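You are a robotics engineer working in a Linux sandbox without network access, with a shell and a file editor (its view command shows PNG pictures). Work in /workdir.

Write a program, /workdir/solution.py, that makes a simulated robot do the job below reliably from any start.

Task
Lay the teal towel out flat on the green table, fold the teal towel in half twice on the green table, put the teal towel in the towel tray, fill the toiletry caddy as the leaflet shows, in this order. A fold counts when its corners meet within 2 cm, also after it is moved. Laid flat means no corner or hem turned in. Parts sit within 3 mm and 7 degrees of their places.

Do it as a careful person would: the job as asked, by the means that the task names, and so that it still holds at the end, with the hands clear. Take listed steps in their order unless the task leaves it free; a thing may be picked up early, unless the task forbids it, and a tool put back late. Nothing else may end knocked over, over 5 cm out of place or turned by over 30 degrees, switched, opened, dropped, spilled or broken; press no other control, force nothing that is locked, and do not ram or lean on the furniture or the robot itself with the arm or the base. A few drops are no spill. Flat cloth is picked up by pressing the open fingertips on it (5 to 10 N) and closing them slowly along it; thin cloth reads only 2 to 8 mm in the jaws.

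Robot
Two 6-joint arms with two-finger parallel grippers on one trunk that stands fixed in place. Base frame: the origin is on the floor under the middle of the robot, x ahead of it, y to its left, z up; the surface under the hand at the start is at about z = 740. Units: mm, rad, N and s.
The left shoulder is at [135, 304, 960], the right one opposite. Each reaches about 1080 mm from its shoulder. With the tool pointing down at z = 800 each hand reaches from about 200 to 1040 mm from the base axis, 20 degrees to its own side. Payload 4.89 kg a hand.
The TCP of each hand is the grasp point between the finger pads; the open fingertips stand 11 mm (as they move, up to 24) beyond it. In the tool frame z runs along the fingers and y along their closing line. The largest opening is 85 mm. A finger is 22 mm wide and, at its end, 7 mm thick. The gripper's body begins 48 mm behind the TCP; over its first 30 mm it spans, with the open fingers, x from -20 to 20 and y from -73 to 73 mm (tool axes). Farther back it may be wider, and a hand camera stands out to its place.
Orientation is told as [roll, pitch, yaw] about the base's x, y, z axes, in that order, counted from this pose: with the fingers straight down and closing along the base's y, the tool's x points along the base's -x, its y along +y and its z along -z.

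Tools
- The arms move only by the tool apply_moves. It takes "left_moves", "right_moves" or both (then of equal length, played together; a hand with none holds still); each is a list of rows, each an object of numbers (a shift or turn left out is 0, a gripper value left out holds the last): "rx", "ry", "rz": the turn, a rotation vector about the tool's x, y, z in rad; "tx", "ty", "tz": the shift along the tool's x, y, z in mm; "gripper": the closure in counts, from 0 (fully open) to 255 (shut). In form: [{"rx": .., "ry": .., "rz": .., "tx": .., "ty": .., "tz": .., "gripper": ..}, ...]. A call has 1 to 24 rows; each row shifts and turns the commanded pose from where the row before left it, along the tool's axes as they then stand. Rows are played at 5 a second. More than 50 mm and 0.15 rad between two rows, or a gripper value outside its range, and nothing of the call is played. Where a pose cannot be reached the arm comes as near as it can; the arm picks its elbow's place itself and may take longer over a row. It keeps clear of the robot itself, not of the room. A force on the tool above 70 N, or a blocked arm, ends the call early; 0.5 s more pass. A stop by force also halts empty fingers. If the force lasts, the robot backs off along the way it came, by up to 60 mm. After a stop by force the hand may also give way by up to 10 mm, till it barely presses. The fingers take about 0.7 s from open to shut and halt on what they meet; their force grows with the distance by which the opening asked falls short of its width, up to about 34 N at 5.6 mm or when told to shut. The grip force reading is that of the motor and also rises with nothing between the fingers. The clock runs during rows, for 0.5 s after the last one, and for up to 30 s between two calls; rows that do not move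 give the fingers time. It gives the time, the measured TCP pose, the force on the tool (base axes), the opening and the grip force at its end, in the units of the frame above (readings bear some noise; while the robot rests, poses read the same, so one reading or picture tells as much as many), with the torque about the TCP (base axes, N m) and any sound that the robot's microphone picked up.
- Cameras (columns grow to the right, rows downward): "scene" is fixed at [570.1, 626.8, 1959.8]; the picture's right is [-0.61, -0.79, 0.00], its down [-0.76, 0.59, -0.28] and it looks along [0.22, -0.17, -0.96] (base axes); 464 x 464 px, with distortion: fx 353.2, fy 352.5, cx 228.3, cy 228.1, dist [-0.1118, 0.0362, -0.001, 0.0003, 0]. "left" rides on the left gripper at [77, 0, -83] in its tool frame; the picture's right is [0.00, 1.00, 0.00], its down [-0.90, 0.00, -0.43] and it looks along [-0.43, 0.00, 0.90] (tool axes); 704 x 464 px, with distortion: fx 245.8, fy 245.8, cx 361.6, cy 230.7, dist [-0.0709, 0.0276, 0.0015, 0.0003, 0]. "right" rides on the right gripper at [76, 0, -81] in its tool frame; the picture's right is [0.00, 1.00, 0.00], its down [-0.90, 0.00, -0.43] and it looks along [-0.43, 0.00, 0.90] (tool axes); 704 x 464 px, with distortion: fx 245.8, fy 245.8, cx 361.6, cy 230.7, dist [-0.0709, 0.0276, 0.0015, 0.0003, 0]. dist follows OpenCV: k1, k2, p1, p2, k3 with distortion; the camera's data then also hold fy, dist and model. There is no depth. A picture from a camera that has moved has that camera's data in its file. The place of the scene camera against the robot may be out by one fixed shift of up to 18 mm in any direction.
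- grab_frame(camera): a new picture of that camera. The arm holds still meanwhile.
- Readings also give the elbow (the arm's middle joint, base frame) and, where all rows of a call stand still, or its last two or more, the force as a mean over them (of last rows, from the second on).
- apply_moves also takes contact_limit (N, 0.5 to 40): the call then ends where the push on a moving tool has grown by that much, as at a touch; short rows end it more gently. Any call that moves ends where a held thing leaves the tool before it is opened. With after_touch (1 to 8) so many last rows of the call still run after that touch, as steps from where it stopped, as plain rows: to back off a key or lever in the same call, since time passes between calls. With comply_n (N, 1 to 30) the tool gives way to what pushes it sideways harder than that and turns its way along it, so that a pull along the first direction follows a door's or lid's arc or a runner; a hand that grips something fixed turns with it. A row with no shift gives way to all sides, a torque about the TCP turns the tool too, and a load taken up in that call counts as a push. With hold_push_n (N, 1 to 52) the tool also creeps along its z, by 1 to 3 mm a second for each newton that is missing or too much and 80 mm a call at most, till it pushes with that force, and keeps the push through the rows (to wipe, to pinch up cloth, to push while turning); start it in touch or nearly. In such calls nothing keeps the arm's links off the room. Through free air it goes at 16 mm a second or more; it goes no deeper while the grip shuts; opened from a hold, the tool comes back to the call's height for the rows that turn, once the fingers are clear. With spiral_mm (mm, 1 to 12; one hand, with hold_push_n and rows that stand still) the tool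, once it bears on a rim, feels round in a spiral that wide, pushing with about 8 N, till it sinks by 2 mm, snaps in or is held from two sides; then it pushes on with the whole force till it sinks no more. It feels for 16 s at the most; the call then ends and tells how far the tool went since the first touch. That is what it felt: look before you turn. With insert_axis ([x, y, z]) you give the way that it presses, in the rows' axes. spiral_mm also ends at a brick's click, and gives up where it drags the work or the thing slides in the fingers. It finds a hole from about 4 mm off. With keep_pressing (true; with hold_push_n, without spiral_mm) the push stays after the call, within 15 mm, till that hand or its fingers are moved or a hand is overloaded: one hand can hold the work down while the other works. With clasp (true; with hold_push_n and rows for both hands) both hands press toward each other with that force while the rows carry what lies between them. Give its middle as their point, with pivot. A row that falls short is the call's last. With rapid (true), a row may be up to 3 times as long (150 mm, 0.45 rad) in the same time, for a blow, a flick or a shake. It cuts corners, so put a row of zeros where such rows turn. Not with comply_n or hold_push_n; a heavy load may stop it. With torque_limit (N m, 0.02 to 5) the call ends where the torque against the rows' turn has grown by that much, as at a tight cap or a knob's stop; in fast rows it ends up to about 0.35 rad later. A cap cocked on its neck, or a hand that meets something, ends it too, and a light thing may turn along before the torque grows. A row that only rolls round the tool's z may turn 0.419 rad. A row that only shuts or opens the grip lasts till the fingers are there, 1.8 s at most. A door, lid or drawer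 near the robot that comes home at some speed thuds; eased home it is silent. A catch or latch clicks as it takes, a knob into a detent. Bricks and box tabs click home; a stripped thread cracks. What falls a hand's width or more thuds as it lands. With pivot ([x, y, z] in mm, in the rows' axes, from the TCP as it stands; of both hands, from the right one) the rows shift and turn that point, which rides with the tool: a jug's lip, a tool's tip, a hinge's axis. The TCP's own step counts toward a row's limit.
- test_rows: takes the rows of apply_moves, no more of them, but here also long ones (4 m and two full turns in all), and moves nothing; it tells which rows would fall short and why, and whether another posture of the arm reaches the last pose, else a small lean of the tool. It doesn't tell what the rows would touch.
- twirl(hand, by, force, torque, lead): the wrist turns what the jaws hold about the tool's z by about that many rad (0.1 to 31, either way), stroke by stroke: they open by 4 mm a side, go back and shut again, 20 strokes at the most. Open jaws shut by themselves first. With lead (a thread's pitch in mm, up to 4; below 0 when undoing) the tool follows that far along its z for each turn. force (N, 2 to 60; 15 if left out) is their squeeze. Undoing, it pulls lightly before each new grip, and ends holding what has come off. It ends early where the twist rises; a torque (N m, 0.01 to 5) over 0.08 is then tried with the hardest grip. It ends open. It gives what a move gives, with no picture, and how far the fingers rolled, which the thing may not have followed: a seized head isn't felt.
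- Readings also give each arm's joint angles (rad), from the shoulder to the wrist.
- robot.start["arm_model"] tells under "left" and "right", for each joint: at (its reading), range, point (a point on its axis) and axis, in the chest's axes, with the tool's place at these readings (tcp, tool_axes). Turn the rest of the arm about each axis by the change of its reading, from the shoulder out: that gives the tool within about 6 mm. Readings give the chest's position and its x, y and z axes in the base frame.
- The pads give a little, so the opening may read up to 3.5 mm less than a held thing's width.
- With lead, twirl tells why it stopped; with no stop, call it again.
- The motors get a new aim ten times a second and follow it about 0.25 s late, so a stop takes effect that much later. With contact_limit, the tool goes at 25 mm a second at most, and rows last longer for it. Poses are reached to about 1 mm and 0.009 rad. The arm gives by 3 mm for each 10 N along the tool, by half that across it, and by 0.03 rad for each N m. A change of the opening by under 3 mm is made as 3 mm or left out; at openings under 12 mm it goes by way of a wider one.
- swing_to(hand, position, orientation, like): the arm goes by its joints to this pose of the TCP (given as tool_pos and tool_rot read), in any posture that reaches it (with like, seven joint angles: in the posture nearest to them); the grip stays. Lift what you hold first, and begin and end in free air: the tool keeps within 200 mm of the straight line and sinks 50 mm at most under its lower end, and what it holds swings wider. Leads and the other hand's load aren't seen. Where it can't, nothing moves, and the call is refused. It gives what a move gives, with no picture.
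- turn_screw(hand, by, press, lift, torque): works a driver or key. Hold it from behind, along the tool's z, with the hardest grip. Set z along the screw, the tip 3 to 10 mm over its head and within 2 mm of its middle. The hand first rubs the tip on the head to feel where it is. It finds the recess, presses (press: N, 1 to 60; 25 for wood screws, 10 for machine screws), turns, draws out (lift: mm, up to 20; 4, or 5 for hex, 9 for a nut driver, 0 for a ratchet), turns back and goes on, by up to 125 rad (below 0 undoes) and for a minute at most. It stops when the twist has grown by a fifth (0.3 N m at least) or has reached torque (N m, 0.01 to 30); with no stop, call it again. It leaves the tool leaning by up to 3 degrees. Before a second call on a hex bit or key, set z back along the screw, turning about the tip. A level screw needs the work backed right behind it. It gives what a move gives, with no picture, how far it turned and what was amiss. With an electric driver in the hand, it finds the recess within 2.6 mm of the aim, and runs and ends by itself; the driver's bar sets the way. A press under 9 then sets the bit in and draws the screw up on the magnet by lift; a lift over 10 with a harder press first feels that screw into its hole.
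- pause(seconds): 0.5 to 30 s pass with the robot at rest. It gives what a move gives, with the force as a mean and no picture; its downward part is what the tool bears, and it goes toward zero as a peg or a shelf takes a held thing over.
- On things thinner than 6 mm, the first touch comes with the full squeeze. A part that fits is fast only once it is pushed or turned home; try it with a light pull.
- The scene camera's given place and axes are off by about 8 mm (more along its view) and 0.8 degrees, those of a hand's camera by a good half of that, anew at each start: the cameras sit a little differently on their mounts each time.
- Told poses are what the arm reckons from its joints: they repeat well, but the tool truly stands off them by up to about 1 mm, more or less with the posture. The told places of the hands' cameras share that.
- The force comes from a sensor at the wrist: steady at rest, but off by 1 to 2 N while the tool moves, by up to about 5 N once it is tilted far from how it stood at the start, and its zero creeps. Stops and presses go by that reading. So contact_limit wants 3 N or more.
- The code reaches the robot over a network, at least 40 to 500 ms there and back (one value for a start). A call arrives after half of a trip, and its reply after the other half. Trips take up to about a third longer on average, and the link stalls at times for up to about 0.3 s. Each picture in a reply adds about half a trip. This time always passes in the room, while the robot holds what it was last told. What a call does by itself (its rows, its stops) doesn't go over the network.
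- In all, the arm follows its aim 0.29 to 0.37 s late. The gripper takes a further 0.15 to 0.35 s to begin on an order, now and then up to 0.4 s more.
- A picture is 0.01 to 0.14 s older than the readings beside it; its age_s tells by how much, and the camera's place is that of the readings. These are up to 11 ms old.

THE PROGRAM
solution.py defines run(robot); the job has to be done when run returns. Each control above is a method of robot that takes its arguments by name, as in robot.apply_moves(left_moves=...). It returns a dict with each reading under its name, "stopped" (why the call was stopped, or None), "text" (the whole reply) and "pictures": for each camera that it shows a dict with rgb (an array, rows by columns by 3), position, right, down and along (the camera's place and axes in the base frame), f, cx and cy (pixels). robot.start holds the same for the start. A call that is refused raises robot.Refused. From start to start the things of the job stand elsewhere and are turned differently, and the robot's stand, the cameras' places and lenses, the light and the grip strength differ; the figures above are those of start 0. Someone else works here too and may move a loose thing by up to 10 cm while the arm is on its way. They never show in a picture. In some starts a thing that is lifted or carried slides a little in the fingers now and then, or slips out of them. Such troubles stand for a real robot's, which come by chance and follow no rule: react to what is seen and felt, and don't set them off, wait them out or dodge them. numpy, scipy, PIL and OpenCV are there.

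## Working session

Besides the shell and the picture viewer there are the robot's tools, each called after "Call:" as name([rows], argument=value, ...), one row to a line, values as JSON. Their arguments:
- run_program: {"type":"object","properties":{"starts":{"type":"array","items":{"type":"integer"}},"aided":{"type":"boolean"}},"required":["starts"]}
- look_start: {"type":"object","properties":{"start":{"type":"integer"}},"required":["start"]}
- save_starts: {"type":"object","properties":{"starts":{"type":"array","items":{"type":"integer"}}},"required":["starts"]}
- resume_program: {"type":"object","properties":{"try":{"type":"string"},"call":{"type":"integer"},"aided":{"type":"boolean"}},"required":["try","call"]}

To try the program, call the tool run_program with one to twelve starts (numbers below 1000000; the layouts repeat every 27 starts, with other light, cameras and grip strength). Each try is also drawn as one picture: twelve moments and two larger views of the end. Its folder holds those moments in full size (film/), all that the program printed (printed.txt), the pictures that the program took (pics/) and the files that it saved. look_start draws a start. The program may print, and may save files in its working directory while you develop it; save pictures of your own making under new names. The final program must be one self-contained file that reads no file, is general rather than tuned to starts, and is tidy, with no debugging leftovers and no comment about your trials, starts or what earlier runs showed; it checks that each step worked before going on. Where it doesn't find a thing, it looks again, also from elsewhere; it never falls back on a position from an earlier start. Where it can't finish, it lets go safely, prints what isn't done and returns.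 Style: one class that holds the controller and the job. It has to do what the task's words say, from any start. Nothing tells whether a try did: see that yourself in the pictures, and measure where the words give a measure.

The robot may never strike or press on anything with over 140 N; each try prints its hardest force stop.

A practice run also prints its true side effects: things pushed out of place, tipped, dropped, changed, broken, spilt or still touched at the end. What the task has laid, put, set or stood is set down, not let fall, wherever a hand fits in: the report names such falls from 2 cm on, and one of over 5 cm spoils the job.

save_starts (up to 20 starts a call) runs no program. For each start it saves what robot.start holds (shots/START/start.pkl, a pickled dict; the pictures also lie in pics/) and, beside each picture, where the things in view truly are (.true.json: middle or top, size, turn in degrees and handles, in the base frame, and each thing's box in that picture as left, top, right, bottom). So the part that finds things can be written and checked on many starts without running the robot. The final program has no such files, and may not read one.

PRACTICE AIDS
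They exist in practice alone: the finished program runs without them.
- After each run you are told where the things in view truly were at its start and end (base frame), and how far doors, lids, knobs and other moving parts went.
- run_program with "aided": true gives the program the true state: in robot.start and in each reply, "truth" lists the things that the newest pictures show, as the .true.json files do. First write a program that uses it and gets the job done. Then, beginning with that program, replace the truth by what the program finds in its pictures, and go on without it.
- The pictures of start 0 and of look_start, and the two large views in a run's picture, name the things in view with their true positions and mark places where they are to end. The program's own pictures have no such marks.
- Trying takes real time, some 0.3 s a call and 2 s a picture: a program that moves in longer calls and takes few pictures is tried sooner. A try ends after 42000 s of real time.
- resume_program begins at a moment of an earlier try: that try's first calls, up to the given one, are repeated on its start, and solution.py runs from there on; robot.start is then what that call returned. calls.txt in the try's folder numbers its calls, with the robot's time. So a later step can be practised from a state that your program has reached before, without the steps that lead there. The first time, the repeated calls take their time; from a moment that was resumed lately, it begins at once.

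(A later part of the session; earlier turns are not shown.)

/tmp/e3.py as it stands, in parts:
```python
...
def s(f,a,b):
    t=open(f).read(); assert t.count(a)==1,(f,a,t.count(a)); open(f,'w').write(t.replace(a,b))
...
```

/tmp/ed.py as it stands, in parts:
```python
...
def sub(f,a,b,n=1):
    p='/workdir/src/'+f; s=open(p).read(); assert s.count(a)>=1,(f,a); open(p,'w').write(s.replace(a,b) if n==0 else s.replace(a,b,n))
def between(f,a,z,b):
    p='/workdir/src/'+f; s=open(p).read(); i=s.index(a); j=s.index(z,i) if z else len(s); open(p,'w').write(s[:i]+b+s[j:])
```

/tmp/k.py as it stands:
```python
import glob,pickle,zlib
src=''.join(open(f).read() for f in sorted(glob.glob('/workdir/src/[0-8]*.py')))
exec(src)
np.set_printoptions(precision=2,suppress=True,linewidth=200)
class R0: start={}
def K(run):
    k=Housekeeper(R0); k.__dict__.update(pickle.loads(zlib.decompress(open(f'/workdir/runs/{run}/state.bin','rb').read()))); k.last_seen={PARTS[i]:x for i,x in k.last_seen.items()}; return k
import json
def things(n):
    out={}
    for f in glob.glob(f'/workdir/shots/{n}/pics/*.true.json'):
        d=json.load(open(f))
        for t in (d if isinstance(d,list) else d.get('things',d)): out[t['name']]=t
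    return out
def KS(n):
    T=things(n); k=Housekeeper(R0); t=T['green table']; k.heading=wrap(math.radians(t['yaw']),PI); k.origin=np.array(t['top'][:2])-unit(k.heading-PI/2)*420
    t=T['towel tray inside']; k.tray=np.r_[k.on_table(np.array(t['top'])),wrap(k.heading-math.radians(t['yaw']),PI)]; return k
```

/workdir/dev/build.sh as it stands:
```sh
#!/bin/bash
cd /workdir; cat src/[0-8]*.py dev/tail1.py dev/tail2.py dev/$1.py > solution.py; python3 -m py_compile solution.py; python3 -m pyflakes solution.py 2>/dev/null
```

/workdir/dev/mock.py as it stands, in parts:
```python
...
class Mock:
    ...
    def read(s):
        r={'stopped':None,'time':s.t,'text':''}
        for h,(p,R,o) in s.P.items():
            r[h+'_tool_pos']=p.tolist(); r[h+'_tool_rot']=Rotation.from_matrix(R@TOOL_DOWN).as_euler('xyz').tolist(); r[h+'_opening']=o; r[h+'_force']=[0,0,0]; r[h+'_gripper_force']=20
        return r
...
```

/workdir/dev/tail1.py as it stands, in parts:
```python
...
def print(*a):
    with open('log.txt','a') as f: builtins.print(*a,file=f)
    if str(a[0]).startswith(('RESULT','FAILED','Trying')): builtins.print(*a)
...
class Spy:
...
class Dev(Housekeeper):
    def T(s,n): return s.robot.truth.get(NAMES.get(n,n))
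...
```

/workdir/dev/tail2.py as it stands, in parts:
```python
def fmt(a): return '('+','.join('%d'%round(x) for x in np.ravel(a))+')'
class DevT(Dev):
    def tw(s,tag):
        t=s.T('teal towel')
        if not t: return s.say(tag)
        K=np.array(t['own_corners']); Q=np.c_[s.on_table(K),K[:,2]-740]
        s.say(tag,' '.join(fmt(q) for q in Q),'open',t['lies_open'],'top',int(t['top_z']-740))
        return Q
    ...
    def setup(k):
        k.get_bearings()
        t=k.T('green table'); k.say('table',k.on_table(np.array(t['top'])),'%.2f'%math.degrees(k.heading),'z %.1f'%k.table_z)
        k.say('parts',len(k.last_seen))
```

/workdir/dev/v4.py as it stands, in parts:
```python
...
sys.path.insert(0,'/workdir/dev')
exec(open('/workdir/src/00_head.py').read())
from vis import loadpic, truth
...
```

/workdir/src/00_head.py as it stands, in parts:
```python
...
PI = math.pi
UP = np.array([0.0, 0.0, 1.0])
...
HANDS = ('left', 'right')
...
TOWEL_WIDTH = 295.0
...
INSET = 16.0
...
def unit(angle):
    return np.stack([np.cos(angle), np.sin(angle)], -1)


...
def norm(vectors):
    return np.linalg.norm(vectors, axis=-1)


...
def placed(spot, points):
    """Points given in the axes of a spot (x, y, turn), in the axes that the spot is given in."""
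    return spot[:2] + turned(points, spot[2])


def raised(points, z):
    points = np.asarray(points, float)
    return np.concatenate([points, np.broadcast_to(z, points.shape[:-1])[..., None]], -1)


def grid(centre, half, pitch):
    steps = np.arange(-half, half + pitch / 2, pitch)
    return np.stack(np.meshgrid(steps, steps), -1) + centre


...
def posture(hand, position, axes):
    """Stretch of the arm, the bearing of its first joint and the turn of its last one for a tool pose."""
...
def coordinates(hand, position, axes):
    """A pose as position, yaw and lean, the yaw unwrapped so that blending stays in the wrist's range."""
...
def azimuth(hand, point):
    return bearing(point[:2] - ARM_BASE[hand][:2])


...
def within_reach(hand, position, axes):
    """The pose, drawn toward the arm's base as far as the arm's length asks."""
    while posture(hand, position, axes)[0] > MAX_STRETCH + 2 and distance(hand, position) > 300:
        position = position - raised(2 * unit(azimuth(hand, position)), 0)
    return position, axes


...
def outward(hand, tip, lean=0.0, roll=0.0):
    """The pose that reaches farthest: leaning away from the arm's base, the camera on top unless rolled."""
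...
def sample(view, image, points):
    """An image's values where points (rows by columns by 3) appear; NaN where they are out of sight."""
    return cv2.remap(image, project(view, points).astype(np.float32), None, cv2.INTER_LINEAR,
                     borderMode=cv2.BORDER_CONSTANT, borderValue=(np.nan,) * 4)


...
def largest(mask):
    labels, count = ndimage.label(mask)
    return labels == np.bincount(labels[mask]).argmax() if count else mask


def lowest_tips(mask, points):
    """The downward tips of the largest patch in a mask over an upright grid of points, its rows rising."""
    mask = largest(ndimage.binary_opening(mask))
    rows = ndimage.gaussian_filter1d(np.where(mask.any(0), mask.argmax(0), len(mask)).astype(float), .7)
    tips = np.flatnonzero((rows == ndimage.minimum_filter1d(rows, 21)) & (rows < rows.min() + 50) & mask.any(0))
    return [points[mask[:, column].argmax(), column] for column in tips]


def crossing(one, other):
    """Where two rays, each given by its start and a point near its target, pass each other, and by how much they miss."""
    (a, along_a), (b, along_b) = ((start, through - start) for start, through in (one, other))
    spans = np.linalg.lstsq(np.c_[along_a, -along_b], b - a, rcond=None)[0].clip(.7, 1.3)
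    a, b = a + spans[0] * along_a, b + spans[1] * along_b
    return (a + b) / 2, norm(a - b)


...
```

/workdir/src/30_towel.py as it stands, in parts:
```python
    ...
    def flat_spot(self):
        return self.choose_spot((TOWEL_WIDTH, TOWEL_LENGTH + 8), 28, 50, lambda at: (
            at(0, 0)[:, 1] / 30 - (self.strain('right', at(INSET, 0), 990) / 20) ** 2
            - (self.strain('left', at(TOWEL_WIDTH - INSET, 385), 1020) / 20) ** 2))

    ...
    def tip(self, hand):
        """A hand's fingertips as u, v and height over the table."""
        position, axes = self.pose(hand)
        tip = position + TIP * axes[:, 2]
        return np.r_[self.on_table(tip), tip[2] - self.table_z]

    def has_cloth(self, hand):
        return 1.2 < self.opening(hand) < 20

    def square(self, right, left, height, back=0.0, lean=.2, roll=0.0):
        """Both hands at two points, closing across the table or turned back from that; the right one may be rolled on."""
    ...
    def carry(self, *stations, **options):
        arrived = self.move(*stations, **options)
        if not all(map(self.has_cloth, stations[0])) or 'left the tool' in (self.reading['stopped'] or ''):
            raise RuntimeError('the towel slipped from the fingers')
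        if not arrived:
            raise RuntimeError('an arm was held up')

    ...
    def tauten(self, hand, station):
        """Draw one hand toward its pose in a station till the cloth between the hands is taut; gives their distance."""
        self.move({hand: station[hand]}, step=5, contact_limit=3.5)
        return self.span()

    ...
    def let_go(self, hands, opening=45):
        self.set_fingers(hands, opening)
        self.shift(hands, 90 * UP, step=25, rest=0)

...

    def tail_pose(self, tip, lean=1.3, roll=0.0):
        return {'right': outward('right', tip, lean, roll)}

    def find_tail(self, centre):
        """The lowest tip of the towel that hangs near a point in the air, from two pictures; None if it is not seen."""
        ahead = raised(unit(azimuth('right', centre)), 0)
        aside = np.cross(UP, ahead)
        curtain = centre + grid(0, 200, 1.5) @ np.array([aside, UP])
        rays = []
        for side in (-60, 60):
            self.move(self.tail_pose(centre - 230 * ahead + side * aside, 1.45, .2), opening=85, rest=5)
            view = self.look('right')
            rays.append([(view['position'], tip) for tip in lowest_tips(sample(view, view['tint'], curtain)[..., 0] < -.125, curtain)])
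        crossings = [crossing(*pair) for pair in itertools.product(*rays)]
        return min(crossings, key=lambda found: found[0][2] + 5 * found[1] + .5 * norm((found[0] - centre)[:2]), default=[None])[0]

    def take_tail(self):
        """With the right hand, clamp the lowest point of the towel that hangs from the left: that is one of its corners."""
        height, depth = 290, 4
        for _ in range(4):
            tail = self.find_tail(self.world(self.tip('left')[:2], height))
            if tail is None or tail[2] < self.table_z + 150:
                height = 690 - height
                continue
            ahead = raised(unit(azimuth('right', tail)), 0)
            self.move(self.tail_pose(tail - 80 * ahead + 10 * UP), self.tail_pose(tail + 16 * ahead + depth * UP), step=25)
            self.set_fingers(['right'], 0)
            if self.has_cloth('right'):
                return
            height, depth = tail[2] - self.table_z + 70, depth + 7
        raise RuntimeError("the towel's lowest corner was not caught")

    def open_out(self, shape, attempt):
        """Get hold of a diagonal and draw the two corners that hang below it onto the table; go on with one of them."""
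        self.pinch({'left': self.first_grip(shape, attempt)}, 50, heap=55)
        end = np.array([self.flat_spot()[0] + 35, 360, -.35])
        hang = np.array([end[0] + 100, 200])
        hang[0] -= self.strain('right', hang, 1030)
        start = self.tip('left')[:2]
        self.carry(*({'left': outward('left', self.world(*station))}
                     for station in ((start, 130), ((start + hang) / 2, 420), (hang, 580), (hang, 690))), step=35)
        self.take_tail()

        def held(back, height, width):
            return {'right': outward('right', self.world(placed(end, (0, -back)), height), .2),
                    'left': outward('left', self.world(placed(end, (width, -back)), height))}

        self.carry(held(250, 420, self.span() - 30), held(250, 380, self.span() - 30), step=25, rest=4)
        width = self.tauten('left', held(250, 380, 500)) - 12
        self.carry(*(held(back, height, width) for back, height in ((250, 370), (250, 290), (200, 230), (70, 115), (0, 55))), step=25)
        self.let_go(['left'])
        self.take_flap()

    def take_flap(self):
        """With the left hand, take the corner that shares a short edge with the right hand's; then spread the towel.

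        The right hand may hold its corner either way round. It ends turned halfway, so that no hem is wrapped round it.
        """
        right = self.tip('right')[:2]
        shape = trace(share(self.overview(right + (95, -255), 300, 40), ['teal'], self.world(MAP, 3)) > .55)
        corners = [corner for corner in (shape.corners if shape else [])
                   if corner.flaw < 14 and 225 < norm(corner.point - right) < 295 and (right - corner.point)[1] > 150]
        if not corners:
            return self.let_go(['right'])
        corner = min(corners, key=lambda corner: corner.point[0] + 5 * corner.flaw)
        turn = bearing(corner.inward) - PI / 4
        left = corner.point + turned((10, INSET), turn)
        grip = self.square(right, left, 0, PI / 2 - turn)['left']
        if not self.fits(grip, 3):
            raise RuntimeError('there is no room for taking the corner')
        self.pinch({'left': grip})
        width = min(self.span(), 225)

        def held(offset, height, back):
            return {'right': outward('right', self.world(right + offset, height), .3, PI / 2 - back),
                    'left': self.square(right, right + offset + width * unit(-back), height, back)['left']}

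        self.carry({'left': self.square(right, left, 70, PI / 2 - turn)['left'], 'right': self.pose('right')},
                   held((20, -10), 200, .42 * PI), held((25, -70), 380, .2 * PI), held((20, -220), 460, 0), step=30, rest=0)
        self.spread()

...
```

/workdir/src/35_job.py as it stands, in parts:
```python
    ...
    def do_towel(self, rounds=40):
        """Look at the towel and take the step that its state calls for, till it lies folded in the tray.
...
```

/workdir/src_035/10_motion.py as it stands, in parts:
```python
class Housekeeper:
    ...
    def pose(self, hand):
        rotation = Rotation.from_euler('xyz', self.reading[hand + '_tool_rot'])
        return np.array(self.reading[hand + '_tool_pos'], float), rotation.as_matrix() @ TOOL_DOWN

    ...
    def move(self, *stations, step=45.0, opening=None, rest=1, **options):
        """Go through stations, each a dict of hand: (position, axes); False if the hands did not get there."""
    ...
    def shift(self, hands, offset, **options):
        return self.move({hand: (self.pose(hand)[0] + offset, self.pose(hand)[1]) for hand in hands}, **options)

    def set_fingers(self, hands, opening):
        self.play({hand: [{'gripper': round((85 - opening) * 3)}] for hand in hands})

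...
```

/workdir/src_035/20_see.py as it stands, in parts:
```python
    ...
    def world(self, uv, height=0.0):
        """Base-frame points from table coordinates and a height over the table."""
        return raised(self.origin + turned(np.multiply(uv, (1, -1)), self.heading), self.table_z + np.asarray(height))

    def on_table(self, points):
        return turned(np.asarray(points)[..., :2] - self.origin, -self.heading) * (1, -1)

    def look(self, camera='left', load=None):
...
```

View /tmp/a.png

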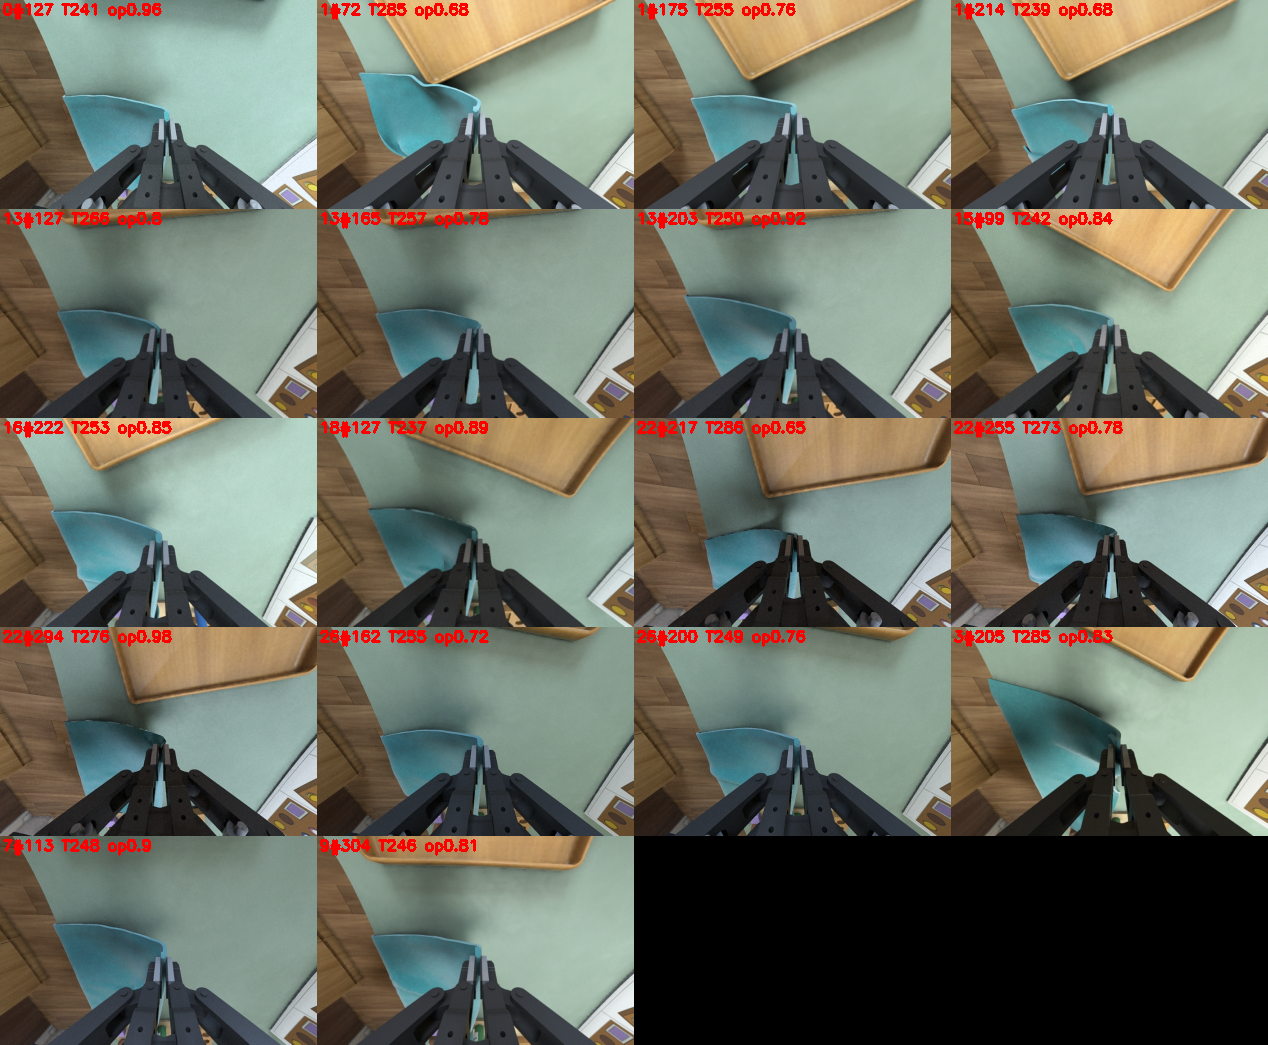

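```bash
cd /workdir; cp -r src src_042; python3 - <<'E'
exec(open('/tmp/ed.py').read())
between('30_towel.py',"    def tail_pose(","    def open_out(",'''    def find_tail(self, centre):
        """The lowest tip of the towel that hangs near a point in the air, from two level pictures; None if it is not seen."""
        ahead = raised(unit(azimuth('right', centre)), 0)
        aside = np.cross(UP, ahead)
        curtain = centre + grid(0, 200, 1.5) @ np.array([aside, UP])
        rays = []
        for side in (-80, 80):
            self.move({'right': outward('right', centre - 230 * ahead + side * aside - 60 * UP, 1.75, .2)}, opening=85, rest=5)
            view = self.look('right')
            rays.append([(view['position'], tip) for tip in lowest_tips(sample(view, view['tint'], curtain)[..., 0] < -.11, curtain)])
        crossings = [crossing(*pair) for pair in itertools.product(*rays)]
        return min(crossings, key=lambda found: found[0][2] + 5 * found[1] + .3 * norm((found[0] - centre)[:2]), default=[None])[0]

    def take_tail(self, hang):
        """Hang the towel from the left hand over a point and clamp its lowest tip, a corner, with the right.

        The fingers miss a tip that faces them broadside, so the towel is turned between tries.
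        """
        height = 400
        for attempt in range(4):
            self.carry({'left': outward('left', self.world(hang, 850), 0, attempt % 2 * PI / 2)}, step=30, rest=4)
            tail = self.find_tail(self.world(hang, height))
            if tail is None or tail[2] < self.table_z + 330:
                height = 900 - height
                continue
            position, axes = outward('right', tail + (2 + 4 * attempt) * UP, 1.85)
            self.move({'right': (position - 80 * axes[:, 2], axes)}, {'right': (position + 22 * axes[:, 2], axes)}, step=25)
            self.set_fingers(['right'], 0)
            if self.has_cloth('right'):
                return
            self.move({'right': (position - 120 * axes[:, 2] + 20 * UP, axes)}, opening=85, rest=0)
        raise RuntimeError("the towel's lowest corner was not caught")

''')
sub('30_towel.py',"(hang, 580), (hang, 690))), step=35)\n        self.take_tail()","(hang, 580))), step=35, rest=0)\n        self.take_tail(hang)")
sub('30_towel.py',"corner.flaw < 14 and 225 < norm(corner.point - right) < 295 and (right - corner.point)[1] > 150]","corner.flaw < 14 and 140 < norm(corner.point - right) < 295 and (right - corner.point)[1] > 100]")
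sub('30_towel.py',"        self.let_go(['left'])\n        self.take_flap()","        self.let_go(['left'])\n        if width > 420:\n            self.take_flap()\n        else:\n            self.let_go(['right'])")
sub('00_head.py',"    mask = largest(ndimage.binary_opening(mask))\n    rows =","    mask = largest(mask)\n    rows =")
E
cat > dev/r6.py <<'E'
class X(DevT):
    def spread(s,width=None):
        spot=s.flat_spot(); edge=-placed(spot,(TOWEL_WIDTH/2,0))[1]
        def held(y,height,w):
            grips=placed(spot,[(TOWEL_WIDTH-INSET-w,y),(TOWEL_WIDTH-INSET,y)])
            return s.square(*grips,height,-spot[2],lean=lean,roll=roll)
        def rep(tag):
            K=np.array(s.T('teal towel')['own_corners']); Q=np.c_[s.on_table(K),K[:,2]-740]; r,l=s.tip('right'),s.tip('left')
            i,j=norm(Q-r).argmin(),norm(Q-l).argmin(); return '%s %s %s'%(tag,fmt(Q[(j+2)%4]-l),fmt(Q[(i+2)%4]-l))
        for n,(roll,lean) in enumerate(((0,0),(PI/2,.3),(PI,.6),(1.5*PI,.3),(PI,.6),(0,0))):
            if n: s.carry({'right':s.pose('right'),'left':s.pose('left')},step=40,rest=0) if 0 else s.shift(HANDS,s.world((0,-150),330)-s.world((0,0)),rest=0)
            s.carry(held(edge-85,440,220),step=35,rest=2)
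            w=s.tauten('right',held(edge-85,440,290))-8; a=rep('hang')
            s.carry(*(held(edge+y,h,w) for y,h in ((-85,300),(-45,245),(15,165),(215,120),(390,120))),step=40,rest=1)
            print('EXP roll %.1f T%d'%(roll,w+8),a,rep('lay'),'open',s.T('teal towel')['lies_open'])
        s.carry(held(386,12,w),step=25); s.let_go(HANDS,35)
    def free_end(s,shape): return None
def run(robot):
    k=X(Spy(robot)); k.limit=400; k.setup()
    try: k.do_towel()
    except RuntimeError as e: print('FAILED',e)
E
bash dev/build.sh r6; python3 dev/mock.py 0 3 12 16 2>&1 | cut -c1-200 | grep -v stand_up; python3 - <<'E'
exec(open('/tmp/k.py').read())
for n in (0,3):
    k=KS(n)
    for hang in ((-140,200),(-40,200)):
      for roll in (0,PI/2):
        p=outward('left',k.world(hang,850),0,roll); print(n,hang,roll,np.array(posture('left',*p)),norm(coordinates('left',*p)[4:]))
    for roll in (0,PI/2,PI,1.5*PI): print('R',np.array(posture('right',*k.square((-170,-85),(100,-85),440,0,.3,roll)['right'])))
E
```

```text
0 flat [-197.   46.    0.] fold [-191.   14.    0.]
   reach right 397 2.98 [('find_tail', 864), ('take_tail', 878)] [-648.  454.] 332
   reach right 615 3.09 [('take_tail', 883), ('open_out', 899)] [-364.  170.] 333
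   lane -197.0 -197.0 room 24.0 30.0
   time 678
3 flat [-209.   28.    0.] fold [-206.   14.    0.]
   reach right 382 3.03 [('find_tail', 864), ('take_tail', 878)] [-569.  321.] 332
   reach right 572 3.08 [('take_tail', 883), ('open_out', 899)] [-298.  124.] 333
   lane -209.0 -209.0 room 24.0 27.0
   time 677
12 flat [-167.   28.    0.] fold [-158.   14.    0.]
   reach right 393 2.99 [('find_tail', 864), ('take_tail', 878)] [-547.  354.] 332
   reach right 609 3.09 [('take_tail', 883), ('open_out', 899)] [-260.  136.] 333
   lane -197.0 -164.0 room 9.0 50.0
   time 678
16 flat [-197.   28.    0.] fold [-158.   14.    0.]
   reach right 385 3.01 [('find_tail', 864), ('take_tail', 878)] [-563.  322.] 332
   reach right 583 3.08 [('take_tail', 883), ('open_out', 899)] [-286.  124.] 333
   lane -197.0 -197.0 room 24.0 26.0
   time 680
0 (-140, 200) 0 [806.83   0.27   2.86] 0.88
0 (-140, 200) 1.5707963267948966 [806.83   0.27  -1.85] 0.88
0 (-40, 200) 0 [807.09   0.34   2.92] 0.9999999999999998
0 (-40, 200) 1.5707963267948966 [807.09   0.34  -1.79] 1.0
R [811.51   0.94  -2.94]
R [810.83   0.98  -1.44]
R [810.83   0.98   0.13]
R [810.83   0.98   1.7 ]
3 (-140, 200) 0 [807.06  -0.04   2.94] 1.1
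3 (-140, 200) 1.5707963267948966 [811.49  -0.06  -1.75] 1.08
3 (-40, 200) 0 [810.83   0.1    2.93] 1.2199999999999995
3 (-40, 200) 1.5707963267948966 [811.44   0.04  -1.7 ] 1.2000000000000002
R [807.19   0.82  -2.9 ]
R [807.19   0.82  -1.33]
R [807.19   0.82   0.24]
R [807.19   0.82   1.81]
```

```bash
cd /workdir; python3 - <<'E'
exec(open('/tmp/ed.py').read())
sub('30_towel.py',"- 60 * UP, 1.75, .2)}","- 60 * UP, 1.75, .27)}")
sub('30_towel.py',"attempt) * UP, 1.85)","attempt) * UP, 1.85, .27)")
E
bash dev/build.sh r6; python3 dev/mock.py 0 3 12 16 2>&1 | cut -c1-200 | grep -v stand_up
```

```text
0 flat [-197.   46.    0.] fold [-191.   14.    0.]
   reach right 598 -3.1 [('find_tail', 864), ('take_tail', 878)] [-371.  314.] 335
   reach right 782 3.1 [('take_tail', 883), ('open_out', 899)] [-213.  254.] 314
   reach right 812 3.14 [('set_fingers', 405), ('take_tail', 884)] [-175.  205.] 342
   reach right 805 3.03 [('open_out', 905)] [-177.  203.] 344
   lane -197.0 -197.0 room 24.0 30.0
   time 687
3 flat [-209.   28.    0.] fold [-206.   14.    0.]
   reach right 554 -3.12 [('find_tail', 864), ('take_tail', 878)] [-333.  264.] 335
   reach right 558 -2.98 [('take_tail', 883), ('open_out', 899)] [-313.  112.] 335
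   reach right 812 3.14 [('set_fingers', 405), ('take_tail', 884)] [-76. 200.] 342
   reach right 801 3.04 [('open_out', 905)] [-79. 198.] 344
   lane -209.0 -209.0 room 24.0 27.0
   time 687
12 flat [-167.   28.    0.] fold [-158.   14.    0.]
   reach right 591 -3.1 [('find_tail', 864), ('take_tail', 878)] [-288.  278.] 335
   reach right 775 3.1 [('take_tail', 883), ('open_out', 899)] [-123.  241.] 314
   reach right 813 3.14 [('set_fingers', 405), ('take_tail', 884)] [-70. 198.] 342
   reach right 804 3.04 [('open_out', 905)] [-73. 197.] 344
   lane -197.0 -164.0 room 9.0 50.0
   time 688
16 flat [-197.   28.    0.] fold [-158.   14.    0.]
   reach right 566 -3.11 [('find_tail', 864), ('take_tail', 878)] [-321.  264.] 335
   reach right 570 -2.98 [('take_tail', 883), ('open_out', 899)] [-301.  113.] 335
   reach right 813 3.14 [('set_fingers', 405), ('take_tail', 884)] [-74. 199.] 342
   reach right 804 3.04 [('open_out', 905)] [-77. 197.] 344
   lane -197.0 -197.0 room 24.0 26.0
   time 690
```

```bash
cd /workdir; python3 - <<'E'
exec(open('/tmp/k.py').read())
for n in (0,3):
    k=KS(n); u=-140 if n==0 else -45
    for pt,lean in (((u-230,280),1.75),((u-230,120),1.75),((u,200),1.85),((u+80,200),1.85),((u-50,160),1.0),((u-100,125),.2)):
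        print(n,pt,lean,[np.array(posture('right',*outward('right',k.world(pt,380),lean,roll)))[[0,2]].round(2).tolist() for roll in (0,.2,.35,.5)])
E
```

```text
0 (-370, 280) 1.75 [[566.93, 2.94], [579.3, 3.1], [526.54, -2.86], [526.54, -2.71]]
0 (-370, 120) 1.75 [[591.64, 2.93], [599.89, 3.11], [548.18, -2.86], [548.18, -2.71]]
0 (-140, 200) 1.85 [[808.29, 2.94], [828.69, 3.07], [782.33, -2.87], [782.33, -2.72]]
0 (-60, 200) 1.85 [[890.83, 2.94], [907.62, 3.08], [862.89, -2.87], [862.89, -2.72]]
0 (-190, 160) 1.0 [[721.3, -2.93], [719.63, -2.79], [719.63, -2.64], [719.63, -2.49]]
0 (-240, 125) 0.2 [[807.64, -2.91], [807.64, -2.71], [807.64, -2.56], [807.64, -2.41]]
3 (-275, 280) 1.75 [[585.05, 2.93], [593.35, 3.11], [541.32, -2.86], [541.32, -2.71]]
3 (-275, 120) 1.75 [[562.05, 2.94], [574.48, 3.1], [521.45, -2.86], [521.45, -2.71]]
3 (-45, 200) 1.85 [[802.69, 2.94], [823.14, 3.07], [776.65, -2.87], [776.65, -2.72]]
3 (35, 200) 1.85 [[885.29, 2.94], [902.12, 3.08], [857.29, -2.87], [857.29, -2.72]]
3 (-95, 160) 1.0 [[707.27, -2.94], [706.17, -2.78], [706.17, -2.63], [706.17, -2.48]]
3 (-145, 125) 0.2 [[810.03, -2.9], [810.03, -2.7], [810.03, -2.55], [810.03, -2.4]]
```

```bash
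cd /workdir; python3 - <<'E'
exec(open('/tmp/ed.py').read())
sub('30_towel.py',"1.75, .27)","1.75, .35)")
between('30_towel.py',"            position, axes = outward('right', tail +","            self.set_fingers(['right'], 0)",'''            position, axes = outward('right', tail + (2 + 4 * attempt) * UP, 1.85, .35)
            wanted = position + 22 * axes[:, 2]
            position = within_reach('right', wanted, axes)[0]
            self.shift(['left'], position - wanted, step=6, rest=3)
            self.move({'right': (position - 100 * axes[:, 2], axes)}, {'right': (position, axes)}, step=25)
''')
sub('30_towel.py',"position - 120 * axes[:, 2] + 20 * UP","position - 140 * axes[:, 2] + 20 * UP")
E
bash dev/build.sh r6; python3 dev/mock.py 0 3 12 16 2>&1 | cut -c1-200 | grep -v stand_up
```

```text
0 flat [-197.   46.    0.] fold [-191.   14.    0.]
   lane -197.0 -197.0 room 24.0 30.0
   time 675
3 flat [-209.   28.    0.] fold [-206.   14.    0.]
   lane -209.0 -209.0 room 24.0 27.0
   time 673
12 flat [-167.   28.    0.] fold [-158.   14.    0.]
   lane -197.0 -164.0 room 9.0 50.0
   time 675
16 flat [-197.   28.    0.] fold [-158.   14.    0.]
   lane -197.0 -197.0 room 24.0 26.0
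   time 676
```

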